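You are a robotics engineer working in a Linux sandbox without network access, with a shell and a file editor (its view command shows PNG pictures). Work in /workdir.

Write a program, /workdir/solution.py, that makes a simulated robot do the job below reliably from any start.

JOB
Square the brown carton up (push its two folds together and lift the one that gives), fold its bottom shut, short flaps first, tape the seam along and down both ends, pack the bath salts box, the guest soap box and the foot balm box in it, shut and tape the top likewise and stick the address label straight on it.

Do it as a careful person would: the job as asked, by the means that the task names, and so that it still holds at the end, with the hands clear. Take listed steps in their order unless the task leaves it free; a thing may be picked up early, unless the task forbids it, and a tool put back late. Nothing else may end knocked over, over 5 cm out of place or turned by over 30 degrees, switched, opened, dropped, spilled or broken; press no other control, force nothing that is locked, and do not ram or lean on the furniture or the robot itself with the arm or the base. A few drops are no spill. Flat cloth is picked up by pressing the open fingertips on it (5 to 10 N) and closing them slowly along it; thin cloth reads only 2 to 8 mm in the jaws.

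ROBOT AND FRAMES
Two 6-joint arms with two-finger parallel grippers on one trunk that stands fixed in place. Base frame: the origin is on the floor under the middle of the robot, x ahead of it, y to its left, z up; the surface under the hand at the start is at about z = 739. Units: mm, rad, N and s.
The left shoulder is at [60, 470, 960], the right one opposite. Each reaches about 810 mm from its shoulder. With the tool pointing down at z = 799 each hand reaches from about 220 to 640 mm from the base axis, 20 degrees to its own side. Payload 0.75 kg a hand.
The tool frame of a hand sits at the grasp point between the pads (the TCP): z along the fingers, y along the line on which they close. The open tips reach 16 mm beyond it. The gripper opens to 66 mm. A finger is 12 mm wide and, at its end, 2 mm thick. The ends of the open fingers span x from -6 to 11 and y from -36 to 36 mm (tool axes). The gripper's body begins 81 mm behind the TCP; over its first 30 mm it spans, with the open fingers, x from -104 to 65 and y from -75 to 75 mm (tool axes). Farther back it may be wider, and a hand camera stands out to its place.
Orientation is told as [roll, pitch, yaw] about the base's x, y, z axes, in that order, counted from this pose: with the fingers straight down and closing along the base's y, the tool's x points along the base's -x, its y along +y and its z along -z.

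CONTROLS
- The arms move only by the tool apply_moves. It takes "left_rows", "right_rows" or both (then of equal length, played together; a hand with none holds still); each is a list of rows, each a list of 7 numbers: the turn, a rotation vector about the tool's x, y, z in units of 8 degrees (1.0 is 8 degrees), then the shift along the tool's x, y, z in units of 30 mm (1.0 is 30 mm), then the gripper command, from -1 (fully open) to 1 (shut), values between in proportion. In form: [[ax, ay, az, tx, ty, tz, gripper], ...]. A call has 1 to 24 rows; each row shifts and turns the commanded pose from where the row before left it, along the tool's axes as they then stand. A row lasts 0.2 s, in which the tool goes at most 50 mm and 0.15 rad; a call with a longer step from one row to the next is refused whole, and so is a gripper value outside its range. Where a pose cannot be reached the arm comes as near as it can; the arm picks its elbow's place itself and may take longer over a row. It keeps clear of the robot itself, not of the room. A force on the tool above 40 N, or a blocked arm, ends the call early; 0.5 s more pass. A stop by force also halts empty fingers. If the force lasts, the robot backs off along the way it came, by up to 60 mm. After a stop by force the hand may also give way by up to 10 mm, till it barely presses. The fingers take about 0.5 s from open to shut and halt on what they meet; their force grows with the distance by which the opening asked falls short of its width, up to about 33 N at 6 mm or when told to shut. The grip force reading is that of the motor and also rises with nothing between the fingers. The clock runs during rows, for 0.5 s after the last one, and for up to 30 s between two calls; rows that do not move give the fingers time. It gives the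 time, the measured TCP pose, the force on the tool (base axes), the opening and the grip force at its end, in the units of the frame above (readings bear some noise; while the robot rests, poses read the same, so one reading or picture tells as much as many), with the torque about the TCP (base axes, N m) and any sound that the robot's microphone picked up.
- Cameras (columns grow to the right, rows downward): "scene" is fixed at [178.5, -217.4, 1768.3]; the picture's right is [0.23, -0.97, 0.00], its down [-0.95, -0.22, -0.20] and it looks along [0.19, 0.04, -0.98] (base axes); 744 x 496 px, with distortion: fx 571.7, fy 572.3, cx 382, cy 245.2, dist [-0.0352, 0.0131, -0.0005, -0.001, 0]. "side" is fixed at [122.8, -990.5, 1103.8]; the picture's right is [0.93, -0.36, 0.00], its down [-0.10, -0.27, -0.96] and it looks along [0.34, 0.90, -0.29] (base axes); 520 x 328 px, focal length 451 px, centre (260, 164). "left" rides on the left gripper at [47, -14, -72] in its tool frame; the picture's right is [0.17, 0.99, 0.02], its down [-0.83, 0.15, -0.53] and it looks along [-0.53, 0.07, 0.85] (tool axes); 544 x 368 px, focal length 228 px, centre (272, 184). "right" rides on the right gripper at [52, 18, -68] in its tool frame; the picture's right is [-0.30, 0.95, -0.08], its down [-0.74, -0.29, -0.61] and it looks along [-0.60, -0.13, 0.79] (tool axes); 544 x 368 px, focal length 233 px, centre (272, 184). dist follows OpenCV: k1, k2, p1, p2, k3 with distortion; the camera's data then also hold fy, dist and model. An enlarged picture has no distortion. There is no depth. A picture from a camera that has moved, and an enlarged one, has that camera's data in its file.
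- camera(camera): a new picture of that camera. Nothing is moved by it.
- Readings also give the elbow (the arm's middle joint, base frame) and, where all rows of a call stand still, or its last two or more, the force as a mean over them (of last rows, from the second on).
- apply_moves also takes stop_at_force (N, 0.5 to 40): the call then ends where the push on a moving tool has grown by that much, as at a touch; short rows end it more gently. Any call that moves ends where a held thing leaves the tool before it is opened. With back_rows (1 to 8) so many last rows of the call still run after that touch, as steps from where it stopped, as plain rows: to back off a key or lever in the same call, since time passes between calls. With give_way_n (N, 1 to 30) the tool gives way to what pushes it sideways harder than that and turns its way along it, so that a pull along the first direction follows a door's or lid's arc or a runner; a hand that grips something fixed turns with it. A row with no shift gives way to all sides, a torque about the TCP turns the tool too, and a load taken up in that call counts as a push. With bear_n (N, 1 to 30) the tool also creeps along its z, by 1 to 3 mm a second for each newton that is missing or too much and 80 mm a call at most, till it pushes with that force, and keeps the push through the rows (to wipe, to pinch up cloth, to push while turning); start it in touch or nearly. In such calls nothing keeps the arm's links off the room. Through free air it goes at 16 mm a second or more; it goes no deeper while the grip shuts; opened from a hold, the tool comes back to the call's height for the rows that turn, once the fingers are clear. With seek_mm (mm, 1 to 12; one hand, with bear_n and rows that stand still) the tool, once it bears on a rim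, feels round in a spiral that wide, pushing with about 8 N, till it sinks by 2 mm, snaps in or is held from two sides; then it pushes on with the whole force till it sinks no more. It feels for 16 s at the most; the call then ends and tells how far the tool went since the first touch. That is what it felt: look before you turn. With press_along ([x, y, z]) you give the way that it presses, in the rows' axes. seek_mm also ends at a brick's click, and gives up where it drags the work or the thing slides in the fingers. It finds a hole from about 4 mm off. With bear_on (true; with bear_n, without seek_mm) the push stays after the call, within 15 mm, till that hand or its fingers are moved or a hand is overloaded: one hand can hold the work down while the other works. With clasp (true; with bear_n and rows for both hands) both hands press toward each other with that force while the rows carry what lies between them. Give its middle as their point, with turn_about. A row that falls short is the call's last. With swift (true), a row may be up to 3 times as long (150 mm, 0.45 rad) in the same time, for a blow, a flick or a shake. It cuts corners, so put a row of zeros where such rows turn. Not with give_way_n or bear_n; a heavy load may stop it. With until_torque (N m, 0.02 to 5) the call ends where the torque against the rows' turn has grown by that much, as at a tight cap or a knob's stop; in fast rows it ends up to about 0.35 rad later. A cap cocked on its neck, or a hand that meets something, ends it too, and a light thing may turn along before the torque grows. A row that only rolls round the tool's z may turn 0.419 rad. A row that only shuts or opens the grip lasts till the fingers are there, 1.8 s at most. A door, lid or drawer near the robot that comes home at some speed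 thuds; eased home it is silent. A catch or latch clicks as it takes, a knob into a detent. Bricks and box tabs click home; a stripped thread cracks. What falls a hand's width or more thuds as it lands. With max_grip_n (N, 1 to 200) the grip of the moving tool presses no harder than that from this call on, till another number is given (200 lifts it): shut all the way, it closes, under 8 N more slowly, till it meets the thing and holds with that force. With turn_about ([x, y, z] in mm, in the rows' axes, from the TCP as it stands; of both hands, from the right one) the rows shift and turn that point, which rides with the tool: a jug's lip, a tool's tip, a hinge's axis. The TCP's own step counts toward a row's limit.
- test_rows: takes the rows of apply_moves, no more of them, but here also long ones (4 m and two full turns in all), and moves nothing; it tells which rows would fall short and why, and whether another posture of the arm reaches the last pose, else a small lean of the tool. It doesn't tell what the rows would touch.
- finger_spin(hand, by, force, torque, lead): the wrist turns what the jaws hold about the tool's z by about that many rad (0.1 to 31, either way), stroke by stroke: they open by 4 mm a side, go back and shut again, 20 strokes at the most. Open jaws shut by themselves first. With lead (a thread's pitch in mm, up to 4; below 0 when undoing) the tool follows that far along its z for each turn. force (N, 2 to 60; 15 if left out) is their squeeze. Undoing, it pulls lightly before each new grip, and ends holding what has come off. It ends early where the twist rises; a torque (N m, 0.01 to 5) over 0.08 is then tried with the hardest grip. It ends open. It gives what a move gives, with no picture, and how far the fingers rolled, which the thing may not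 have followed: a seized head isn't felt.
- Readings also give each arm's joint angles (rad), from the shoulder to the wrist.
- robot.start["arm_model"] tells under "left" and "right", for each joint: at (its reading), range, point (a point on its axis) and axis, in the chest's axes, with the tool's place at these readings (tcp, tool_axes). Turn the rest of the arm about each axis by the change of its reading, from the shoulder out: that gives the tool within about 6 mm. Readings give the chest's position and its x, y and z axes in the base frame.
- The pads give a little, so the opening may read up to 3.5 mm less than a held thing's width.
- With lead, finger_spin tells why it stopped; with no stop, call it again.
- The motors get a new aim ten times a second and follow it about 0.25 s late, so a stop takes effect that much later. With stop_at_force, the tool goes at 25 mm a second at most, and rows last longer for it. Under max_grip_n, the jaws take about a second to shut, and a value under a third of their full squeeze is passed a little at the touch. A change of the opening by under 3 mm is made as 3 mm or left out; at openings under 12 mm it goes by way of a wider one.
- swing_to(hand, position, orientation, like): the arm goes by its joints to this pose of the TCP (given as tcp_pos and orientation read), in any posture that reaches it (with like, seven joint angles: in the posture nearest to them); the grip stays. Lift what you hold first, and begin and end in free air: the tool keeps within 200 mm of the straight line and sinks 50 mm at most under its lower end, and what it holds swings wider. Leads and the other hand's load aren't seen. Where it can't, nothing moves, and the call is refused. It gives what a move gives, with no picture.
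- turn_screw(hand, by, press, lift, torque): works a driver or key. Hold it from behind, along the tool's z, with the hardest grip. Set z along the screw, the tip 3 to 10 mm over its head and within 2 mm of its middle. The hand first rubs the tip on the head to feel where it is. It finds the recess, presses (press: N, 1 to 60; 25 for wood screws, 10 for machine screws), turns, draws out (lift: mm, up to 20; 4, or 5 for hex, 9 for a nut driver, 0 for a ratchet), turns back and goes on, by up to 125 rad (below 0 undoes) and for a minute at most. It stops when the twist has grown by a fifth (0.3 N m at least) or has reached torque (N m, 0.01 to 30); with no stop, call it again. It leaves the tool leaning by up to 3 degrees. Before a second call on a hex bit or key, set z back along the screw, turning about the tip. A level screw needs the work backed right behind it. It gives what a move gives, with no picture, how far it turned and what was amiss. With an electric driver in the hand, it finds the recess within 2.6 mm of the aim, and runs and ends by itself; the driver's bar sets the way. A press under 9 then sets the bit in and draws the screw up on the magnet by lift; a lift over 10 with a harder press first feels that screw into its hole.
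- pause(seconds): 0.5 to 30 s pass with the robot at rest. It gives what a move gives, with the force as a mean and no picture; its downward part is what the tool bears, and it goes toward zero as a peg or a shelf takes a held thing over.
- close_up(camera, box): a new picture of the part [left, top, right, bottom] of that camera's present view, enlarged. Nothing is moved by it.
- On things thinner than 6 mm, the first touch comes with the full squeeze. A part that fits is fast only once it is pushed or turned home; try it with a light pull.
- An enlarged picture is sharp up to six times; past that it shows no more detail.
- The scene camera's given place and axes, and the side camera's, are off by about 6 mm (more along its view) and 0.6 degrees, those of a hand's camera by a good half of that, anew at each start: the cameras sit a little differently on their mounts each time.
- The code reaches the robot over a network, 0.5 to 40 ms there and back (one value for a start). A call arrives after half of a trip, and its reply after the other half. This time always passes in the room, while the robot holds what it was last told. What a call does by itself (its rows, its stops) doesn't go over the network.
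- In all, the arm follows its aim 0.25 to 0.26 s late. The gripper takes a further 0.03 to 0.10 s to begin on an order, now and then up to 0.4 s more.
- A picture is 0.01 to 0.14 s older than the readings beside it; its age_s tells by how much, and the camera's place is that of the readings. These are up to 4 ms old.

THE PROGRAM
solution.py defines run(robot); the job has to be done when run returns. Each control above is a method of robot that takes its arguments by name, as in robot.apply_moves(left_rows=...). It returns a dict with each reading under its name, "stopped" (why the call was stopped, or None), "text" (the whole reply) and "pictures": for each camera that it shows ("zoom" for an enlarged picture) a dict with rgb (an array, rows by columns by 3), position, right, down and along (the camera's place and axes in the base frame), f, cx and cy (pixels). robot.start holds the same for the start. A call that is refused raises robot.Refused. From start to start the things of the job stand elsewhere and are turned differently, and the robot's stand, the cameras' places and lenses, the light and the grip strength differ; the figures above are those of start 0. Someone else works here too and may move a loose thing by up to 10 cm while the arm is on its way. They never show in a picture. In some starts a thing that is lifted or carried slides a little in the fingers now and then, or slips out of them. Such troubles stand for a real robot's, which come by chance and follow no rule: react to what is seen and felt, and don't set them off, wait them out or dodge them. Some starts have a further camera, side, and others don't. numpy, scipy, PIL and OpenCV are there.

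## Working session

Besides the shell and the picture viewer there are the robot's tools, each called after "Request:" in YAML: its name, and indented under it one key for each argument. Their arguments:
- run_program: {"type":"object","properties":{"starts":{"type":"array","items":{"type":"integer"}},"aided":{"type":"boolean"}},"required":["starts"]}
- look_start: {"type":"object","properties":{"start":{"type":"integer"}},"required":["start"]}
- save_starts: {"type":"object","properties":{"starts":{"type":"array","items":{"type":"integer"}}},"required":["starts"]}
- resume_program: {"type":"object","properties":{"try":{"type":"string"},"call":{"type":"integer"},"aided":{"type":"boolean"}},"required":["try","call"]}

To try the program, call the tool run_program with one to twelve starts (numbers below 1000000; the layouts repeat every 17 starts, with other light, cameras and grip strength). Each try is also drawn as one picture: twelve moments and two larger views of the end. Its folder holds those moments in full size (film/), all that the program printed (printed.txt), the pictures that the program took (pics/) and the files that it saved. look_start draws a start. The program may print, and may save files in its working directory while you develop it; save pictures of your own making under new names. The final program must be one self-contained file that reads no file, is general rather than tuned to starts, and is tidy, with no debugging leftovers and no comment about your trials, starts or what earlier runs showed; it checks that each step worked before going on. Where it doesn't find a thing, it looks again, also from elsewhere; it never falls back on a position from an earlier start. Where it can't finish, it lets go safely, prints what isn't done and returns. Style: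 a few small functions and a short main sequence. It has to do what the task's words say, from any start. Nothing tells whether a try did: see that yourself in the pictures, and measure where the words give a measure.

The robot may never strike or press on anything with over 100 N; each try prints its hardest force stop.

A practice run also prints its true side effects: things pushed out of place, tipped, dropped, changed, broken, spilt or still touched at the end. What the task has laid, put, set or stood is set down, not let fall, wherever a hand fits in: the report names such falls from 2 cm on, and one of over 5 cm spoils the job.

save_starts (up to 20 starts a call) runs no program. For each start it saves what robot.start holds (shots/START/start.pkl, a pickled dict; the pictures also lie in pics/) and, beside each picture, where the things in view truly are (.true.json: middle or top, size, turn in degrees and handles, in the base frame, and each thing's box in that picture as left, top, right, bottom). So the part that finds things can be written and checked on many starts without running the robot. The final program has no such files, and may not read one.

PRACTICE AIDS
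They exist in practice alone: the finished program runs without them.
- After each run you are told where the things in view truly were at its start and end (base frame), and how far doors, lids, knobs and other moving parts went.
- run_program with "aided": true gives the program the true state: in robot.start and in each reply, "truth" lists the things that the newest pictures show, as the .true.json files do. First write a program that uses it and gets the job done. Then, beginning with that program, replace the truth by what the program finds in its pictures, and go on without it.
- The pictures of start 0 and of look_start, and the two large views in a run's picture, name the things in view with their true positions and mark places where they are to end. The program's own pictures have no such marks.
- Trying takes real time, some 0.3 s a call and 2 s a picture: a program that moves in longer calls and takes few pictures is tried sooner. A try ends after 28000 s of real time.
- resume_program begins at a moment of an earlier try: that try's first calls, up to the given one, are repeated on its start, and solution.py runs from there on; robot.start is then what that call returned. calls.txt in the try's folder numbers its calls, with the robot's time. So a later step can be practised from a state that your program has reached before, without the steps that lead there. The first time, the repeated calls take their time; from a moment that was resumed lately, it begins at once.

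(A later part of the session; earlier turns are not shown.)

```bash
cd /workdir && awk 'NR>=270{printf "%s:%.1f%s ", $1, $2-p, ($4=="apply_moves"?"":"("$4")")} {p=$2}' runs/126_start76/calls.txt; echo; sed -n 175,233p src/h_flaps.py
```

```text
270:1.4 271:0.9 272:5.3 273:5.3 274:3.6 275:0.9 276:0.9 277:0.9 278:1.5 279:4.5 280:1.5 281:1.1 282:1.1 283:0.9 284:5.1 285:5.3 286:1.5 287:2.6 288:3.5 289:0.9 290:0.9 291:1.1 292:1.5 293:5.4 294:3.1 295:5.4 296:5.3 297:4.9 298:1.1 299:0.7 300:3.2 301:1.7 302:1.1 303:5.4 304:2.2 305:0.1(close_up) 306:0.2(close_up) 307:4.6 308:0.0(camera) 309:0.0(camera) 310:4.8 311:0.9 312:1.0 313:1.3 314:1.1 315:1.5 316:0.0(close_up) 317:5.4 318:1.1 319:0.7 320:1.7 321:1.0 322:0.9 323:0.0(close_up) 324:5.8 325:1.7 326:0.0(camera) 327:1.6 328:0.7 329:4.7 330:2.3 331:1.3 332:1.3 333:5.4 334:5.3 335:5.3 336:0.7 337:0.0(close_up) 338:1.4 339:0.9 340:5.3 341:5.4 342:3.5 343:0.9 344:0.9 345:0.9 346:1.5 347:4.5 348:1.6 349:0.7 350:1.0 351:1.1 352:0.9 353:0.9 354:5.1 355:5.4 356:1.3 357:2.5 358:3.3 359:0.9 360:0.9 361:1.2 362:1.5 363:5.3 364:3.1 365:5.5 366:5.3 367:5.3 368:0.9 369:1.1 370:3.1 371:1.7 372:1.1 373:5.5 374:2.3 375:0.0(close_up) 376:0.3(close_up) 377:4.6 378:0.0(camera) 379:0.0(camera) 380:5.0 381:0.9 382:1.0 383:1.3 384:1.1 385:1.5 386:0.0(close_up) 387:5.9 388:0.7 389:1.4 390:0.7 391:0.7 392:0.7 393:1.7 394:1.0 395:0.7 396:1.3 397:5.3 398:0.0(close_up) 399:5.6 400:0.9 401:0.7 402:1.7 403:0.9 404:0.9 405:0.0(close_up) 406:5.9 407:1.7 408:0.1(camera) 409:1.8 410:0.7 411:5.2 412:2.4 413:1.3 414:1.3 415:5.4 416:5.3 417:5.3 418:0.7 419:0.0(close_up) 420:1.4 421:0.9 422:5.4 423:5.3 424:3.5 425:0.9 426:0.9 427:0.9 428:1.6 429:4.3 430:1.5 431:1.1 432:0.9 433:0.9 434:5.2 435:5.3 436:1.3 437:2.6 438:3.3 439:1.0 440:0.9 441:1.1 442:1.5 443:5.1 444:3.2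 445:5.4 446:5.3 447:5.3 448:1.3 449:1.1 450:3.2 451:1.7 452:1.1 453:5.4 454:2.3 455:0.1(close_up) 456:0.2(close_up) 457:4.6 458:0.0(camera) 459:0.0(camera) 460:4.8 461:0.9 462:1.0 463:1.3 464:1.1 465:1.5 466:0.0(close_up) 467:5.5 468:0.9 469:1.7 470:0.9 471:0.9 472:0.0(close_up) 473:5.8 474:1.7 475:0.1(camera) 476:1.7 477:0.9 478:5.2 479:2.3 480:1.4 481:1.3 482:5.4 483:5.3 484:5.3 485:0.9 486:0.0(close_up) 487:1.4 488:0.9 489:5.4 490:5.4 491:3.5 492:0.9 493:0.9 494:0.9 495:1.5 496:4.5 497:1.6 498:1.0 499:1.0 500:0.9 501:5.1 502:5.3 503:1.4 504:2.5 505:3.3 506:0.9 507:0.9 508:1.1 509:1.5 510:5.2 511:3.1 512:5.4 513:5.3 514:5.3 515:1.1 516:1.2 517:3.1 518:1.7 519:1.1 520:5.4 521:2.3 522:0.0(close_up) 523:0.2(close_up) 524:4.6 525:0.0(camera) 526:0.0(camera) 527:4.8 528:0.9 529:0.9 530:1.3 531:1.1 532:1.6 533:0.0(close_up) 534:5.4 535:0.9 536:0.7 537:0.8 538:0.8 539:1.7 540:0.9 541:1.1 542:0.1(close_up) 543:5.7 544:1.7 545:0.0(camera) 546:1.6 547:0.7 548:4.7 549:2.3 550:1.4 551:1.5 552:5.5 553:5.3 554:5.3 555:0.7 556:0.0(close_up) 557:1.3 558:0.9 559:5.4 560:5.3 561:3.5 562:0.9 563:0.9 564:1.0 565:1.5 566:4.3 567:1.5 568:0.7 569:1.1 570:0.9 571:0.9 572:5.2 573:5.3 574:1.3 575:2.5 576:3.5 577:1.0 578:0.9 579:1.1 580:1.5 581:5.3 582:3.2 583:5.4 584:5.5 585:5.3 586:1.1 587:1.1 588:3.1 589:1.7 590:1.1 591:5.4 592:2.3 593:0.0(close_up) 594:0.3(close_up) 595:4.6 596:0.0(camera) 597:0.0(camera) 598:5.0 599:0.9 600:0.9 601:1.3 602:1.1 603:1.6 
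    cell.angles("taken")  # DEV
    cell.jaws(left=14)
    cell.move(end_pinch(carton, side, 66, 50), speed=80)
    cell.angles("out")  # DEV
    cell.move(right=press[3], speed=50, rest=30)
    cell.angles("pressed", cell.now["right_force"])  # DEV
    cell.move(right=press[4:], speed=80)


def spread_long_flaps(cell):
    """Long flaps that lean in by a few degrees bar the short ones' way."""
    for side in FRONT, BACK:
        turn_long_flap(cell, side, -14)
        cell.call("pause", seconds=5)
        cell.jaws(left=44)
        cell.move(end_pinch(cell.carton, side, 0, 50), speed=80)
        keep_in_place(cell)


def hold_shut(cell):
    """The folded long flaps spring back to form a roof; hold that down with the open left hand."""
    keep_in_place(cell, (FRONT, 53), (BACK, 53))
    path = [shifted(hold_pose(cell.carton), height * Z) for height in (90, 55, -2)]
    cell.reach(path, left_width=66, height=1020)
    cell.arrive(path[1])
    cell.move(path[2], speed=50)
    cell.bear("left", 14)
    off = see_standing(cell, *((side, 90) for side in range(4))).axes.T @ (cell.tips("left") - tips_of(hold_pose(cell.carton)))
    cell.angles("held", off)  # DEV
    if (np.abs(off) > [20, 15, 7]).any() or not in_place(cell, 1.6):
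        raise Mishap("the long flaps would not shut")


def fold_short_flaps(cell):
    for side in LEFT, RIGHT:
        if cell.carton.flaps[side] < 12:
            bend_flap(cell, side, 45)
        if cell.carton.flaps[side] < 12:
            spread_long_flaps(cell)
            raise Mishap("a short flap would not bend")
    if min(cell.carton.flaps[LEFT], cell.carton.flaps[RIGHT]) < 45:
        push_short_flaps(cell)
    for side in LEFT, RIGHT:
        if cell.carton.flaps[side] >= 45:
            crease(cell, side)
    if min(cell.carton.flaps[LEFT], cell.carton.flaps[RIGHT]) < 75:
        raise Mishap("the short flaps would not stay down")


@persistent
def fold_flaps(cell):
    """Fold the four upper flaps, the short ones first."""
    if keep_in_place(cell).flaps[FRONT] < 6:
        fold_short_flaps(cell)
    for side in FRONT, BACK:
        if cell.carton.flaps[side] < 44:
            fold_long_flap(cell, side)
            if keep_in_place(cell, (side, 53)).flaps[side] < 44:
                raise Mishap("a long flap would not fold")
```

```bash
cd /workdir && for s in 72 73 74 75 76 77 78 79 80 81 82 83; do echo -n "$s: "; grep swing_to runs/126_start$s/calls.txt | awk '{printf "%s(%d) ", $1,$2}'; echo; done; awk 'NR>=50&&NR<200{printf "%s:%.1f%s ", $1, $2-p, ($4=="apply_moves"?"":"("$4")")} {p=$2}' runs/126_start76/calls.txt; echo; cat src/g_square.py
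```

```text
72: 2(5) 3(5) 267(468) 268(469) 280(493) 285(504) 569(1062) 570(1063) 
73: 2(5) 3(5) 184(356) 185(357) 511(1009) 512(1010) 531(1059) 544(1089) 
74: 2(5) 3(6) 211(434) 595(1252) 596(1253) 
75: 2(4) 3(5) 250(434) 251(434) 263(459) 268(471) 297(538) 383(731) 477(883) 478(883) 526(960) 527(960) 614(1140) 615(1141) 
76: 2(5) 3(6) 62(122) 80(163) 192(376) 193(377) 
77: 2(5) 3(5) 276(492) 601(1147) 
78: 2(5) 3(6) 319(640) 
79: 2(5) 3(6) 
80: 2(5) 3(6) 296(631) 
81: 2(5) 3(5) 185(356) 186(356) 
82: 2(5) 3(6) 264(524) 265(525) 449(881) 450(882) 543(1077) 544(1078) 596(1198) 637(1299) 
83: 2(5) 3(5) 217(420) 218(421) 232(447) 233(448) 237(457) 506(1004) 507(1005) 519(1030) 520(1031) 
50:0.2(close_up) 51:6.2 52:3.5 53:0.0(camera) 54:1.6 55:0.7 56:4.5 57:1.2 58:1.5 59:1.9 60:5.4 61:3.5 62:0.7(swing_to) 63:0.0(close_up) 64:5.5 65:3.1 66:0.1(camera) 67:1.5 68:0.7 69:4.7 70:2.9 71:1.3 72:1.3 73:3.8 74:1.1 75:3.2 76:1.7 77:1.1 78:5.4 79:2.3 80:0.8(swing_to) 81:5.2 82:0.0(close_up) 83:1.2 84:0.7 85:1.0 86:0.9 87:0.9 88:0.9 89:1.5 90:0.7 91:0.7 92:0.8 93:0.7 94:0.9 95:0.9 96:0.9 97:1.1 98:0.9 99:0.9 100:0.0(close_up) 101:1.3 102:0.7 103:0.7 104:0.7 105:0.7 106:0.7 107:0.7 108:0.7 109:0.7 110:0.8 111:0.7 112:0.7 113:0.7 114:0.7 115:0.7 116:0.7 117:0.7 118:0.7 119:0.7 120:0.7 121:1.2 122:5.3 123:3.7 124:1.9 125:1.9 126:1.5 127:0.9 128:0.9 129:1.5 130:5.4 131:1.0 132:0.0(close_up) 133:5.5 134:1.1 135:1.3 136:2.9 137:0.7 138:1.7 139:3.3 140:5.4 141:1.3 142:5.3 143:5.4 144:1.5 145:3.9 146:5.1 147:1.4 148:1.3 149:1.7 150:1.1 151:5.1 152:0.1(close_up) 153:4.6 154:0.9 155:1.6 156:5.3 157:2.5 158:1.3 159:1.7 160:1.1 161:4.6 162:0.0(close_up) 163:4.2 164:0.9 165:1.5 166:5.4 167:2.5 168:1.3 169:1.7 170:1.2 171:3.9 172:0.0(close_up) 173:5.6 174:1.3 175:2.3 176:2.2 177:5.4 178:1.3 179:2.2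 180:5.2 181:0.0(close_up) 182:4.7 183:1.1 184:0.9 185:0.9 186:0.9 187:1.2 188:1.4 189:6.5(pause) 190:3.1 191:4.6 192:0.7(swing_to) 193:0.7(swing_to) 194:0.0(close_up) 195:4.3 196:1.1 197:0.7 198:0.7 199:0.9 


# ---------------------------------------------------------------- squaring the carton up

GYRATION = 150


def flat_block(frame, rim=0):
    return block(*frame, [-110 - rim, -127 - rim, 0], [260 + rim, 127 + rim, 14])


def flat_frame(cell, flat):
    return np.array([*flat[:2], cell.table]), about_z(flat[2])


def pin_pose(frame, axes, inward=0, height=0):
    """Left fingertips on the strip by which the lower near flap sticks out from under the upper one."""
    return tips_at(frame[0] + frame[1] @ [-32, inward - 125, height], frame[1] @ axes)


def pin_axes(cell, frame):
    """The room that the left hand has for that at best, and how it then leans."""
    def room(axes):
        pose = pin_pose(frame, axes)
        return min(gap(hand_blocks("left", pose, 0), TRUNK) - 12, *cell.margins("left", [pose], cell.obstacles(*BOXES), 0))

    leans = (turn(X, a) @ turn(Y, -b) @ DOWN for a, b in ((28, 30), (28, 18), (28, 38), (38, 24)))
    return max(((room(axes), axes) for axes in leans), key=lambda r: r[0])


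def fold_pose(frame, angle, out=0):
    """The right hand's lower finger under the fold that gives, as it rises on its arc."""
    dx, dz = (np.interp(angle, [0, 15, 56], v) for v in ([-14, -14, -8], [1.5, -10, -8]))
    place = np.array([LONG / 2 + WIDE * cos(angle) + dx + out, -15, WIDE * sin(angle) + dz]) + about_y(35) @ [-33, 0, 0]
    return tips_at(frame[0] + frame[1] @ place, frame[1] @ leaning(-X, 35, 90))


def squaring_room(cell, flat):
    """The room that it takes to slide the carton to a place and to open it there."""
    frame = flat_frame(cell, flat)
    return ([flat_block(flat_frame(cell, f), 8) for f in np.linspace(cell.flat, flat, 5)] + lying(*flat[:2], cell.table, flat[2], 50).blocks()
            + hand_blocks("left", pin_pose(frame, pin_axes(cell, frame)[1])) + hand_blocks("right", fold_pose(frame, 0, 28)))


def squaring_margins(cell, flat):
    """The room that both hands have at the flat carton."""
    frame, fixed = flat_frame(cell, flat), cell.obstacles("gun", *BOXES)
    yield cell.on_table(frame[0] + frame[1] @ [-25, -125, 0]) + 5
    yield gap([flat_block(frame)], fixed) + 8
    hook = hook_pose(lying(*flat[:2], cell.table, flat[2], 20), 90, 60)
    yield min(gap(hand_blocks("right", hook), fixed) - 12, 3 * (bearing(outward("right", hook[0])) - flat[2] - 107))
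    yield pin_axes(cell, frame)[0] - 4
    yield from cell.margins("right", [fold_pose(frame, 0, 28), fold_pose(frame, 50)], fixed)


def squaring_spot(cell):
    """The nearest place where both hands can get at the flat carton."""
    def margins(flat):
        yield from squaring_margins(cell, flat)
        yield gap([flat_block(flat_frame(cell, f)) for f in np.linspace(cell.flat, flat, 7)[1:]], cell.obstacles("gun", *BOXES)) + 12

    spots = sorted(map(np.array, itertools.product(range(390, 511, 10), range(-290, -40, 10), range(-130, -54, 5))),
                   key=lambda f: norm((f - cell.flat) * [1, 1, 4]))
    return best(spots, margins, 14, "open the carton")


def see_lying(cell, angles, flat):
    """Find the carton again as it lies on its front wall, opened by about one of some angles."""
    view = cell.eyes.around(lying(*flat[:2], cell.table, flat[2], 45).middle, 290)
    mask = view.mask(BROWN)
    x, seen = max((fit(lambda x: [(view, view.pose, lying(*x[:2], cell.table, *x[2:]).blocks(), mask)],
                       [*flat, angle], [30, 30, 8, 20 if angle > 2 else 0.1], (30, 12, 5)) for angle in angles),
                  key=lambda result: result[1][0])
    if seen[0] < 0.5:
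        return None
    cell.flat, cell.carton = x[:3], lying(*x[:2], cell.table, *x[2:])
    return cell.carton


def shove(cell, goal):
    """Push the flat carton at that place of its rim from which it gets nearest to a goal."""
    (origin, R), (target, T), options = flat_frame(cell, cell.flat), flat_frame(cell, goal), []
    wanted = R.T @ (target + 75 * T[:, 0] - origin) - 75 * X + GYRATION * np.radians(goal[2] - cell.flat[2]) * Z
    for inward, depth, width in (Y, 127, 185), (-Y, 127, 185), (X, 185, 127), (-X, 185, 127):
        for offset in np.linspace(-1, 1, 7) * (width - 30):
            motion = inward + offset / GYRATION * Z
            travel = min(wanted @ motion, 80)
            point = origin + R @ (75 * X - (depth + 7) * inward + offset * np.cross(inward, Z) + 10 * X * abs(inward[1]) + 4 * Z)
            options += [(wanted @ unit(motion), 66 * (offset == 0), [
                eased("right", tips_at(point + R @ inward * d + h * Z, leaning(R @ inward, tilt, roll)))
                for d, h in ((-12, 40), (-12, 0), (travel, 0), (travel - 12, 0), (travel - 12, 50))]) for tilt in (0, -24) for roll in (0, 180)]
    options.sort(key=lambda option: -option[0])

    def margins(option):
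        yield from cell.margins("right", option[2], cell.obstacles("trunk"), option[1])
        yield gap(hand_blocks("right", option[2][1], option[1]), TRUNK) - 16

    _, width, path = best((o for o in options if o[0] > 1), margins, 6, "slide the flat carton")
    cell.reach(right=path, right_width=width, height=900)
    cell.arrive(right=path[1])
    cell.move(right=[cell.leading("right", pose) for pose in path[2:]], speed=60)
    arm, push = tips_of(path[1]) - origin - 75 * R[:, 0], tips_of(path[3]) - tips_of(path[1])
    swivel = np.cross(arm, push)[2] / (GYRATION ** 2 + np.cross(arm, unit(push))[2] ** 2)
    middle = origin + 75 * R[:, 0] + push - swivel * np.cross(arm, unit(push))[2] * unit(push)
    yaw = cell.flat[2] + np.degrees(swivel)
    cell.say("shove", R.T @ arm, R.T @ push)  # DEV
    return np.r_[(middle - 75 * heading(yaw))[:2], yaw]


def slide_flat(cell):
    """Make room, and slide the flat carton to where it can be opened."""
    for _ in range(12):
        ready = min(squaring_margins(cell, cell.flat)) > 4
        goal = cell.flat if ready else squaring_spot(cell)
        needed = squaring_room(cell, goal) + working_room(cell.workplace)
        clear_boxes(cell, needed)
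        clear_gun(cell, needed)
        if ready:
            return
        expected = shove(cell, goal)
        if see_lying(cell, [2], expected) is None:
            cell.flat = cell.seek("flat carton", lambda v: find_flat(v, cell.table), flat_frame(cell, goal)[0], 380)
        cell.angles("shoved", goal, expected, cell.flat)  # DEV
    raise Failed("the flat carton would not slide")


def lies_still(cell):
    before = cell.flat
    return see_lying(cell, [2], before) is not None and norm(cell.flat - before) < 18


def pin_ledge(cell, axes):
    """Feel the upper flap's height, run the fingertips against its edge and press on the strip of the lower flap before it."""
    def press():
        cell.bear("left", 8)
        cell.say("probe", 10 * frame[1].T @ (cell.tips("left") - frame[0]), cell.flat)  # DEV
        return cell.tips("left")[2] - cell.table

    frame = flat_frame(cell, cell.flat)
    cell.arrive([pin_pose(frame, axes, 12, height) for height in (35, 15)], rest=1)
    top = press()
    for inward, depth in (6, 3.8), (9, 4.8), (13, 3):
        cell.bear("left", 0)
        cell.arrive([pin_pose(frame, axes, *step) for step in ((2, top + 14), (-8, top + 14), (-8, top - depth))], speed=60, within=0.7)
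        cell.track([pin_pose(frame, axes, step, top - depth) for step in (-2, inward)], speed=25)
        cell.say("probe at", 10 * frame[1].T @ (cell.tips("left") - frame[0]))  # DEV
        if 4 < top - press() < 7.3:
            cell.bear("left", 16)
            return True
    return False


def slip_under(cell, frame):
    """Feel for the table with the right hand's lower fingertip, and slide it under the fold just clear of the table."""
    begin = fold_pose(frame, 0, 28)
    cell.arrive(right=shifted(begin, 8 * Z), within=1)
    for _ in range(14):
        cell.shift(right=-1.2 * Z)
        if cell.now["right_force"][2] > 10:
            break
    floor = lead = (cell.pose("right")[0] - begin[0])[2]
    for out in 28, 22, 16, 10, 5, 0:
        for _ in range(4):
            cell.move(right=shifted(fold_pose(frame, 0, out), (lead + 1.8) * Z), speed=40)
            miss = floor + 1.8 - (cell.pose("right")[0] - begin[0])[2]
            cell.say("under", out, 10 * floor, 10 * miss, 10 * (lead - floor), frame[1].T @ cell.now["right_force"])  # DEV
            if abs(miss) < 0.8 or out < 12:
                break
            lead += 0.8 * miss


def raise_fold(cell, frame):
    """Push the right fold toward the left one and up, as long as the left fingertips hold. Gives the angle that it is let down to."""
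    pinned = cell.tips("left")[2]
    slip_under(cell, frame)
    cell.trace = lambda i: (10 * frame[1].T @ (cell.tips("left") - frame[0]), 10 * frame[1].T @ (cell.tips("right") - frame[0]) + 330 * about_y(35) @ X)  # DEV
    if not cell.move(right=[fold_pose(frame, a) for a in (7, 18)], speed=60) or abs(cell.tips("left")[2] - pinned) > 1.7:
        return 7
    cell.move(right=[fold_pose(frame, a) for a in (30, 45, 56)], speed=60, rest=30)
    cell.angles("held", 10 * frame[1].T @ (cell.tips("left") - frame[0]))  # DEV
    cell.move(right=[fold_pose(frame, a) for a in (45, 30)], speed=50)
    return 22 if abs(cell.tips("left")[2] - pinned) < 1.7 else 7


def lift_fold(cell):
    """Open the flat carton far enough for the fingers to get in."""
    for _ in range(8):
        slide_flat(cell)
        frame = flat_frame(cell, cell.flat)
        begin, axes = fold_pose(frame, 0, 28), pin_axes(cell, frame)[1]
        cell.reach([pin_pose(frame, axes, 15, 50), pin_pose(frame, axes)], [shifted(begin, 70 * Z), begin, fold_pose(frame, 55)],
                   height=950, left_width=0, right_width=66)
        if lies_still(cell) and pin_ledge(cell, axes) and lies_still(cell):
            frame = flat_frame(cell, cell.flat)
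            angle = raise_fold(cell, frame)
            cell.move(right=[fold_pose(frame, angle, out) for out in (0, 30)], speed=50)
            cell.move(right=shifted(fold_pose(frame, angle, 44), 70 * Z), speed=80)
        cell.bear("left", 0)
        cell.move([pin_pose(frame, axes, *step) for step in ((-8, 12), (-14, 70))], speed=80)
        cell.park()
        if see_lying(cell, [2, 15, 30], cell.flat) is None:
            cell.flat = cell.seek("flat carton", lambda v: find_flat(v, cell.table), frame[0], 380)
        elif cell.carton.corner > 12:
            return
    raise Failed("the carton would not open")


def hook_pose(tube, roll, out=0):
    """Open fingers that slope down over and under the upper near flap of the lying tube."""
    edge = tube.at(WIDE / 2 * cos(tube.corner) - 25, WIDE / 2 * sin(tube.corner), HALF_HEIGHT[0] + FLAP)
    R = leaning(-tube.axes[:, 2], 45)
    depth = min(60, (WIDE * sin(tube.corner) - 14) / cos(45))
    return tips_at(edge + R @ [-27, 0, depth - out], R @ turn(Z, roll))


def stand_up(cell, goal):
    """Take the tube by its upper near flap and bring it into a pose."""
    tube = cell.carton
    far_edge, tipping = tube.at(0, -WIDE / 2 * sin(tube.corner), -HALF_HEIGHT[0] - FLAP), turn(tube.axes[:, 0], -45)
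    edge = tube.at(WIDE / 2 * cos(tube.corner) - 25, WIDE / 2 * sin(tube.corner) + CARD / 2, HALF_HEIGHT[0] + FLAP)
    raised = carried(tube, (far_edge, np.eye(3)), (far_edge, tipping))

    def path(roll, back, lift):
        hook = hook_pose(tube, roll)
        pinch = far_edge + tipping @ (edge - far_edge) + hook[1][:, 2] * (hook[1][:, 2] @ (hook[0] - edge)), hook[1]
        tubes = [shifted(between(raised, goal, t), (1 - t * t) * (lift * Z - back * X)) for t in np.linspace(0, 1, 5)]
        return [hook_pose(tube, roll, 60), hook, pinch] + [carried(pinch, raised, pose) for pose in tubes]

    def margins(way):
        yield from cell.margins("right", way[3:], cell.obstacles())
        yield 4 * best_posture("right", way)[1]
        for pose in way[3:-1]:
            yield gap(Carton(*carried(raised, way[2], pose), tube.corner).blocks(), cell.obstacles("trunk")) / 2

    way = best(itertools.starmap(path, itertools.product((90, -90), (20, 50), (140, 120))), margins, 18, "stand the carton up")
    cell.say("stand", np.array(list(margins(way))).round())  # DEV
    cell.reach(right=[shifted(way[0], 80 * Z + 20 * X)] + way, right_width=66)
    cell.arrive(right=way[0])
    cell.move(right=cell.leading("right", way[1]), speed=80)
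    cell.angles("hooked"); cell.show("right")  # DEV
    cell.arrive(right=way[2], speed=80)
    cell.jaws(right=0)
    cell.angles("pinched", cell.width("right"))  # DEV
    if not cell.holds("right"):
        raise Mishap("the fingers missed the flap")
    cell.arrive(right=way[3:], speed=120, within=3)
    cell.carton = goal


def push_square(cell):
    """Push the left fold on toward the right one, past square so that it stays square."""
    tube = cell.carton
    hinge = tube.at(WIDE / 2 * cos(tube.corner) - LONG / 2, WIDE / 2 * sin(tube.corner), 28)

    def push(angle, out=CARD):
        return tips_at(hinge + about_z(tube.yaw + angle) @ [-112, out, 0],
                       leaning(heading(tube.yaw + np.interp(angle, [20, 66, 160], [-10, 5, 30])), 80))

    path = [push(0, 10)] + [push(a) for a in np.linspace(tube.corner, 156, 9)]
    cell.say(best_posture("left", path))  # DEV
    cell.reach([shifted(path[0], -70 * heading(tube.yaw - 10))] + path, left_width=0)
    cell.move(path, speed=90, rest=30)
    cell.angles("over"); cell.show()  # DEV
    cell.move([push(a) for a in (140, 120, 100, 80)] + [push(80, 60)], speed=70)


def set_down(cell):
    """Stand the squared tube, which hangs by its back flap, at the workplace."""
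    goal, (p, R) = cell.workplace, cell.pose("right")
    axes = about_z(goal.yaw + 180 * (R[:, 1] @ goal.axes[:, 1] < 0)) @ DOWN
    pose = goal.at(-25, (WIDE + CARD) / 2, p[2] - cell.carton.middle[2]), axes
    cell.arrive(right=shifted(pose, 25 * Z), within=4, speed=100)
    cell.move(right=cell.leading("right", shifted(pose, 2 * Z)), speed=50)
    cell.angles("down"); cell.show("right")  # DEV
    cell.jaws(right=66)
    cell.move(right=eased("right", shifted(pose, 70 * Z)))
    cell.carton = goal


@persistent
def square_up(cell):
    cell.workplace = find_workplace(cell, upright=False)
    lift_fold(cell)
    cell.angles("lifted", cell.flat, cell.carton.corner)  # DEV
    corner = cell.carton.corner
    back = np.array([445, -150, cell.table + 222])
    stand_up(cell, Carton(back - WIDE / 2 * heading(corner - 70), about_z(-70), corner))
    cell.angles("hanging")  # DEV
    push_square(cell)
    cell.park("left")
    set_down(cell)
```

```bash
cd /workdir && cat src/j_flip.py src/k_pack.py src/l_label.py src/f_boxes.py | grep -v "# DEV"; cat sub.py
```

```text
# ---------------------------------------------------------------- placing the carton and turning it over

PIVOT, CLASP = -24, 6


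def clasp_poses(middle, yaw, angle=0, off=0):
    """Shut fingertips nearly square on both end walls. They roll with the carton, the left ones less, as its weight helps."""
    reach = (LONG / 2 + CARD + 1 + off) * heading(yaw)
    return (tips_at(middle - reach, leaning(heading(yaw - 12), 84, np.interp(angle, [0, 50, 140, 180], [-70, -20, -20, 20]))),
            tips_at(middle + reach, leaning(heading(yaw + 169), 82, 170 - angle)))


def carry(cell, steps):
    """Clasp the carton at the first of some places (middle, yaw, roll), take it through the others and let go."""
    left, right = zip(*(clasp_poses(*step) for step in steps))
    cell.arrive(*clasp_poses(*steps[0], 9))
    cell.move(left[0], right[0], speed=40)
    cell.push = {"left": CLASP * heading(steps[0][1]), "right": -CLASP * heading(steps[0][1])}
    cell.move(list(left), list(right), speed=80)
    cell.push = {h: 0 * Z for h in HANDS}
    cell.move(left[-1], right[-1], rest=1)
    cell.move(*clasp_poses(*steps[-1], 9), speed=60)


def clasps(carton):
    """The hands' poses at both ends of a roll."""
    return [pair for angle in (0, 180) for pair in zip(HANDS, clasp_poses(carton.at(0, 0, -PIVOT if carton.flaps[4] else PIVOT), carton.yaw, angle, 9))]


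def workplace_margins(cell, carton):
    """The room that both hands have for all that they do at the standing carton."""
    upright, fixed = bool(carton.flaps[4]), cell.obstacles("carton", "gun", *BOXES)
    yield cell.on_table(carton.at(-110, -75, 0)) / 2 + 25 + 15 * upright
    yield cell.on_table(carton.at(110, -75, 0))
    yield gap(carton.blocks(), cell.obstacles("carton", *BOXES) + gun_blocks(cell.gun_home)) - 25
    yield -138 - carton.middle[1] if upright else 595 - stretch("right", tips_at(carton.at(-25, 77, 110), DOWN))
    for hand, pose in clasps(carton)[:2 + 2 * upright]:
        yield min(gap(hand_blocks(hand, pose, 0), fixed) + 8 - 12 * upright, 3 * best_posture(hand, [pose])[1] + 3)
    for name in STOWAGE if upright else ():
        yield 3 * best_posture("right", stowing_path(carton, name, np.array(BOXES[name][1]) / 2))[1]
    yield 595 - stretch("left", steady_pose(carton))
    for step in (END + 4, 22, -44), UP_AND_OVER[1], OVER[-1], (-END, 0, 58):
        pose = carried(USUAL_HOLD, ORIGIN, gun_at(carton, *step))
        yield 570 - stretch("right", pose)
        yield gap(hand_blocks("right", pose), fixed) - 10


def find_workplace(cell, upright):
    """The carton where it has to stand, bottom up or upright."""
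    wanted = (403, -165, -48) if upright else (403, -175, -48)
    places = sorted(itertools.product(range(365, 461, 10), range(-235, -119, 10), range(-62, -41, 2)),
                    key=lambda place: norm(np.subtract(place, wanted) * [1, 1, 4]))
    return best((standing(cell, *place, 90, (0,) * 4 + (90 * upright,) * 4) for place in places),
                lambda carton: workplace_margins(cell, carton), 12, "stand the carton")


def working_room(carton):
    return [block(*carton[:2], [-240, -105, -130], [170, 105, 130])] + [b for hand, pose in clasps(carton) for b in hand_blocks(hand, pose, 0)]


def shifting_steps(old, new):
    """From above the carton to its upper half, and with it to a new place; an upright one slides."""
    height, lift, roll = (-PIVOT, 0, 180) if old.flaps[4] else (25, 15, 0)
    return [(old.at(0, 0, 130), old.yaw, roll, 18)] + [(carton.at(0, 0, height + up), carton.yaw, roll)
                                                       for carton, up in ((old, 0), (old, lift), (new, lift), (new, -2))]


def reach_clasp(cell, steps):
    cell.reach(*map(list, zip(*(clasp_poses(*step) for step in steps))), left_width=0, right_width=0)


def in_place(cell, slack=1):
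    return norm(cell.carton.middle - cell.workplace.middle) < 22 * slack and abs(cell.carton.yaw - cell.workplace.yaw) < 4.5 * slack


def keep_in_place(cell, *expected):
    """Look at the standing carton with the hands away, and bring it back if it has strayed from the workplace."""
    goal = cell.workplace
    for _ in range(4):
        cell.park()
        carton = see_standing(cell, *expected)
        if in_place(cell):
            return carton
        clear_boxes(cell, working_room(carton))
        clear_gun(cell, working_room(carton))
        steps = shifting_steps(carton, goal)
        reach_clasp(cell, steps)
        carry(cell, steps[1:])
        cell.move(*clasp_poses(*shifting_steps(goal, carton)[0]))
        cell.carton = goal._replace(flaps=carton.flaps)
    raise Failed("the carton would not stay in its place")


def turn_over(cell):
    """Carry the carton to the workplace by its upper half, take it again lower down and roll it over."""
    new = cell.workplace = find_workplace(cell, upright=True)
    clear_boxes(cell, working_room(new))
    clear_gun(cell, working_room(cell.carton) + working_room(new))
    cell.park()
    moved = standing(cell, *new.middle[:2], new.yaw)
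    across = shifting_steps(see_standing(cell), moved)
    over = ([(moved.at(0, 0, PIVOT), new.yaw, 0)] + [(moved.at(0, 0, PIVOT + 55), new.yaw, angle) for angle in np.linspace(0, 180, 7)]
            + [(new.at(0, 0, -PIVOT), new.yaw, 180)])
    reach_clasp(cell, across + over)
    carry(cell, across[1:])
    carry(cell, over)
    cell.move(*clasp_poses(new.at(0, 0, 190), new.yaw, 180, 24))
    cell.carton = new


# ---------------------------------------------------------------- packing

# For each box: where its bottom is let go (along, across, up), and how it is gripped (ahead of its middle, deep, tilt).
# The bath salts lie on the other two, so that the ends stay free for the short flaps to swing in.
STOWAGE = {"guest soap": ((-30, 25, 17), (10, 12, 25)),
           "foot balm": ((29, 24, 15), (10, 15, 25)),
           "bath salts": ((4, 6, 48), (15, 20, 15))}


def packing_grasp(name, box):
    (middle, R, half), (ahead, deep, tilt) = box, STOWAGE[name][1]
    return tips_at(middle + R @ [ahead, 0, half[2] - deep], leaning(R[:, 0], tilt))


def turned_away(box):
    """The same box with its x pointing away from the right shoulder."""
    return box[0], box[1] @ about_z(180 * (box[1][:, 0] @ outward("right", box[0]) < 0)), box[2]


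def packing_margins(cell, name, box):
    grasp = packing_grasp(name, turned_away(box))
    yield 592 - stretch("right", shifted(grasp, 110 * Z))
    yield gap(body_blocks("right", grasp), cell.solids["carton"]) - 18
    yield from cell.margins("right", [shifted(grasp, 110 * Z), grasp], cell.obstacles(name))


def stowing_path(carton, name, half):
    """The right hand's way down between the flaps with a box, leaning toward the middle."""
    along, across, up = STOWAGE[name][0]
    grasp, axes = packing_grasp(name, (*ORIGIN, half)), carton.axes @ about_y(-along / 5) @ about_z(90)
    return [carried(grasp, ORIGIN, (carton.at(along, y, z + half[2] - HALF_HEIGHT[0] - CARD / 2), axes))
            for y, z in ((0, 205), (across / 2, 160), (across, 115), (across, up))]


def is_packed(cell, name, let_go_inside=False):
    """Whether a box shows in the carton. A part of it will do, unless its colour is near that of the card."""
    carton, colour = keep_in_place(cell), BOXES[name][0]
    cell.solids["carton"], view = carton.blocks(), cell.eyes.around(carton.middle, 170)
    inside = view.pixels(carton.middle + np.mgrid[-90:91:2, -70:71:2, :1].T[0] @ carton.axes.T)
    if abs(colour[0] - BROWN[0]) > 90 and sample(view.mask(colour), inside).mean() > 0.012:
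        return True
    try:
        return (np.abs(carton.axes.T @ (cell.see_box(name)[0] - carton.middle))[:2] < [LONG / 2, WIDE / 2]).all()
    except Unseen:
        if let_go_inside:  # it is nowhere else, so glare or a wall hides it
            return True
        raise


def hand_over(cell, name):
    """Bring a box within the right hand's reach with the left one, which sets others aside if they take up the room."""
    spots = sorted(itertools.product(range(260, 520, 15), range(-10, 170, 15), range(-45, 31, 15)),
                   key=lambda s: norm(np.subtract(s, [335, 80, -15])))
    spots = [(x, y, bearing(outward("right", np.array([x, y, 0]))) + askew + end) for x, y, askew in spots for end in (0, 180)]
    for again in range(5):
        if min(packing_margins(cell, name, cell.solids[name][0])) > (-3 if again else 5):
            return
        if again:
            clear_boxes(cell, [block(cell.table * Z, np.eye(3), [300, 20, 0], [430, 150, 60])], name)
        with contextlib.suppress(NoRoom):
            move_box(cell, name, spots, [], lambda spot: packing_margins(cell, name, spot))
        cell.park("left")
        cell.see_box(name)
    raise Failed(f"the {name} box is out of reach")


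@persistent
def pack_box(cell, name):
    """Put a box in with the right hand; if that is stopped on the way, it takes the box back."""
    def plan(box):
        if min(packing_margins(cell, name, box)) < -9:
            raise Mishap(f"the {name} box has got out of reach")
        return [packing_grasp(name, turned_away(box))] * 2

    if is_packed(cell, name):
        return
    hand_over(cell, name)
    box, (grasp, _) = pick_box(cell, "right", name, plan)
    above, path = shifted(grasp, 200 * Z - 30 * outward("right", box[0])), stowing_path(cell.carton, name, box[2])
    cell.move(right=above)
    cell.reach(right=path, height=1030)
    cell.settle(right=path[0])
    if lowered := cell.move(right=[cell.leading("right", pose) for pose in path[1:]], speed=70):
        cell.jaws(right=min(cell.width("right") + 9, 66))
        cell.move(right=path[::-1], speed=100)
    else:
        cell.move(right=path[0], speed=100)
        cell.reach(right=[above, grasp], height=1030)
        lower_box(cell, "right", grasp)
        cell.move(right=above)
    if not is_packed(cell, name, lowered):
        raise Mishap(f"the {name} box is not in the carton")


def pack(cell):
    for name in STOWAGE:
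        pack_box(cell, name)
        cell.solids[name] = []
    cell.solids["carton"] = []


# ---------------------------------------------------------------- the label

def label_grasp(label, askew, roll, back, up, dip):
    """One finger over and one under the label's free end, which bends up with them."""
    R = label[1] @ about_y(dip)
    return tips_at(label[0] + label[1] @ [-19 - back, 0, up] - 24 * R[:, 0], R @ leaning(heading(askew), 90, roll))


def label_spot(carton):
    return carton.at(0, 24, HALF_HEIGHT[0] + CARD / 2), carton.axes


def label_paths(label, spot, askew, roll, dip):
    """The left hand's ways to draw the label off the feeder and to lay it down, far end first."""
    low = -24 * sin(dip)
    return ([label_grasp(label, askew, roll, *step, dip) for step in ((28, 60), (28, low), (1, low), (0, 0), (25, 25), (45, 110))],
            [label_grasp(spot, askew, roll, *step) for step in ((0, 110, 0), (-15, 65, 24), (-5, 25, 26), (0, 2, 28), (38, 20, 28), (60, 70, 28))])


def plan_label(cell):
    def margins(paths):
        for path in paths:
            yield 592 - max(stretch("left", pose) for pose in path)
            yield from cell.margins("left", path, cell.obstacles("feeder"), 36)
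        yield gap(hand_blocks("left", paths[0][1], 36), TRUNK) - 10
        yield gap(hand_blocks("left", paths[0][1], 36), cell.carton.blocks()) / 10 + 9  # it can be moved

    return best((label_paths(cell.label, label_spot(cell.carton), askew, roll, dip)
                 for dip in (20, 30) for askew in (-30, -38, -20, -46) for roll in (90, -90)), margins, 10, "handle the label")


def dab_pose(carton, *place):
    middle, axes = label_spot(carton)
    return tips_at(middle + axes @ place, axes @ leaning(heading(110), 24))


def draw_forward(cell, distance):
    """Hook both fingertips over the shut carton's far edge and slide it toward the right shoulder."""
    path = [tips_at(cell.carton.at(0, WIDE / 2 + CARD + y, HALF_HEIGHT[0] + z), cell.carton.axes @ leaning(Y, 0))
            for y, z in ((24, 40), (24, -12), (11 - distance, -12), (24 - distance, 40))]
    cell.reach(right=path, right_width=66, height=950)
    cell.settle(right=path[0], within=4)
    cell.move(right=[cell.leading("right", pose) for pose in path[1:]], speed=50)
    cell.park()
    cell.carton = cell.carton._replace(middle=cell.carton.at(0, -distance, 0))


def take_label(cell):
    """Draw the label off the feeder and hold it over the carton. Gives the way down, for how it sits in the fingers."""
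    for _ in range(8):
        cell.park()
        cell.see_label(cell.label[0], 200)
        carton = see_standing(cell)
        take, lay = plan_label(cell)
        room = gap(hand_blocks("left", take[1], 36), carton.blocks())
        if room < 8:
            draw_forward(cell, 25 - room)
            continue
        cell.reach(take, left_width=36, height=980)
        seen = refind_label(cell.eyes.around(cell.label[0], 120), cell.label)
        if seen is not None and norm(seen[0] - cell.label[0]) < 4:
            cell.arrive(take[1])
            cell.track(take[2], speed=50)
            cell.grip["left"] = 1
            cell.move(take[3], speed=15, rest=4)
            cell.move(take[4:], speed=60)
            cell.reach(lay, height=980)
            cell.settle(lay[0])
            middle, axes = shifted(label_spot(carton), 103 * Z)
            seen = find_label(cell.eyes.around(middle, 110), middle[2], (middle, axes), droop=20)
            if seen is not None:
                return [carried(carried(lay[0], seen, (middle, axes)), lay[0], pose) for pose in lay]
    raise Failed("the label could not be taken")


def stick_label(cell):
    """Lay the label along the seam, hold it down while the fingers draw back from its glue, and press it on all over."""
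    lay = take_label(cell)
    cell.arrive(lay[:2], speed=80)
    cell.track(lay[2:4], speed=50)
    hold = [dab_pose(cell.carton, 25, 0, z) for z in (60, 0)]
    dabs = [dab_pose(cell.carton, x, y, z) for x in (0, 40, -40) for y in (0, -24, 24) for z in (25, -5, -5, -5, 25)]
    cell.reach(right=hold + dabs, right_width=0, height=950)
    cell.move(right=hold, speed=60)
    cell.bear("right", 6)
    cell.grip["left"] = 0.5
    cell.shift(7 * Z, rest=3)
    cell.move(lay[4:], speed=50)
    cell.park("left")
    cell.bear("right", 0)
    cell.move(right=hold[:1] + dabs, speed=70)
    cell.park()
    middle, axes = label_spot(see_standing(cell))
    seen = cell.seek("address label", lambda view: find_label(view, middle[2], (middle, axes)), middle, 150)
    if norm(seen[0] - middle) > 40 or norm(rotvec(axes.T @ seen[1])) > 8:
        raise Failed("the label does not lie straight on the carton")


# ---------------------------------------------------------------- moving the boxes

BOX_GRIP = 12


def box_grasp(box, tilt, roll, side):
    """Fingers across a box, leaning along it by tilt. If they also lean sideways, they draw it out till they are upright."""
    middle, R, half = box
    tips, axes = middle + (half[2] - 20) * Z, leaning(R[:, 0], tilt, roll)
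    return [tips_at(tips, turn(R[:, 0], side) @ axes), tips_at(tips - 60 * sin(side) * R[:, 1], axes)]


def carried(pose, old, new):
    """Where a pose gets to that rides along with a thing."""
    R = new[1] @ old[1].T
    return new[0] + R @ (pose[0] - old[0]), R @ pose[1]


def grasps(box):
    return [box_grasp(box, tilt, roll, side) for side in (0, 10, -10, 18, -18) for tilt in (0, 15, -15, 30, -30) for roll in (0, 180)]


def pick_box(cell, hand, name, plan):
    """Lift a box. plan(box) gives the hand's path, from the grasp and the pose to lift from on; the box as last seen and that path are returned."""
    for again in range(6):
        before, box = cell.solids[name], cell.see_box(name)
        grasp = plan(box)[0]
        cell.reach(**{hand: [shifted(grasp, 70 * Z), grasp], hand + "_width": 66}, height=980)
        box = refind_box(cell.eyes.look(hand), name, box, cell.table) or (again and norm(box[0] - before[0][0]) < 2 and box)
        if box:
            path = plan(box)
            if norm(rotvec(path[0][1].T @ grasp[1])) > 20:
                cell.reach(**{hand: [shifted(path[0], 70 * Z), path[0]]}, height=900)
            cell.arrive(**{hand: shifted(path[0], 32 * Z)})
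            cell.arrive(**{hand: path[0]}, speed=80)
            cell.jaws(force=BOX_GRIP, rest=5, **{hand: 0})
            cell.solids[name] = []
            cell.move(**{hand: [shifted(cell.leading(hand, path[1]), h * Z) for h in (0, 0, 0, 110)]})
            if cell.width(hand) > 1.5 * box[2][1]:
                return box, path
            cell.solids[name] = [box]
            cell.jaws(**{hand: 66})
        cell.park(hand)
    raise Failed(f"the {name} box could not be picked up")


def lower_box(cell, hand, pose):
    """Set a held box down where the hand has this pose, and let go."""
    cell.arrive(**{hand: shifted(pose, 14 * Z)}, within=3)
    for _ in range(3):
        height = cell.pose(hand)[0][2]
        cell.shift(**{hand: -min(height - pose[0][2] + 5, 16) * Z}, speed=40)
        if cell.pose(hand)[0][2] < pose[0][2] + 1 or height - cell.pose(hand)[0][2] < 1:
            break
    cell.jaws(**{hand: 66})


@persistent
def move_box(cell, name, spots, keep_clear, also=lambda spot: ()):
    """Carry a box with the left hand to the best of some places (x, y, yaw)."""
    others, chosen = cell.obstacles(name), {}

    def plan(box):
        def place_margins(spot):
            yield min(map(cell.on_table, corners([spot]))) / 2 + 10
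            yield gap([spot], others + keep_clear) - 15
            yield from also(spot)
            yield from cell.margins("left", [shifted(carried(grasp[1], drawn, spot), h * Z) for h in (110, 0)], others)

        grasp = best(grasps(box), lambda g: cell.margins("left", [shifted(g[0], 70 * Z), g[0], shifted(g[1], 110 * Z)], others), 7, f"grasp the {name} box")
        drawn = shifted(box, tips_of(grasp[1]) - tips_of(grasp[0]))
        chosen["spot"] = best(((np.array([x, y, box[0][2]]), about_z(yaw), box[2]) for x, y, yaw in spots),
                              place_margins, 12, f"put the {name} box")
        return grasp + [carried(grasp[1], drawn, chosen["spot"])]

    cell.park("right")
    place = pick_box(cell, "left", name, plan)[1][2]
    cell.reach([shifted(place, 110 * Z), place], height=900)
    lower_box(cell, "left", place)
    cell.shift(90 * Z)
    cell.solids[name] = [chosen["spot"]]


def clear_boxes(cell, needed, *but):
    """Set aside the boxes that stand where room is needed."""
    spots = sorted(itertools.product(range(260, 600, 20), range(120, 460, 20), range(0, 360, 45)),
                   key=lambda s: np.hypot(s[0] - 380, s[1] - 250))
    for name in sorted(filter(cell.solids.get, BOXES), key=lambda name: -cell.solids[name][0][0][1]):
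        for _ in range(3):
            if name not in but and gap(cell.solids[name], needed) < 15:
                move_box(cell, name, spots, needed)
def sub(f,a,b):
    f='/workdir/src/'+f+'.py' if '.' not in f else f
    s=open(f).read(); assert s.count(a)==1,(f,a[:60],s.count(a)); open(f,'w').write(s.replace(a,b))
def fun(f,name,new):
    """replace a top-level function (or method if name starts with spaces)"""
    import re
    f='/workdir/src/'+f+'.py' if '.' not in f else f; s=open(f).read(); ind=name[:len(name)-len(name.lstrip())]
    m=re.search(r'^%sdef %s\(.*?(?=^ {0,%d}\S|\Z)'%(ind,name.strip(),len(ind)),s,re.S|re.M); assert m,name
    m2=re.compile(r'^ {0,%d}\S'%len(ind),re.M).search(s,s.index('\n',m.start())); end=m2.start() if m2 else len(s)
    tail=s[m.start():end]; tail=tail[len(tail.rstrip('\n')):]
    open(f,'w').write(s[:m.start()]+(new.strip('\n')+tail if new else '')+s[end:])
```

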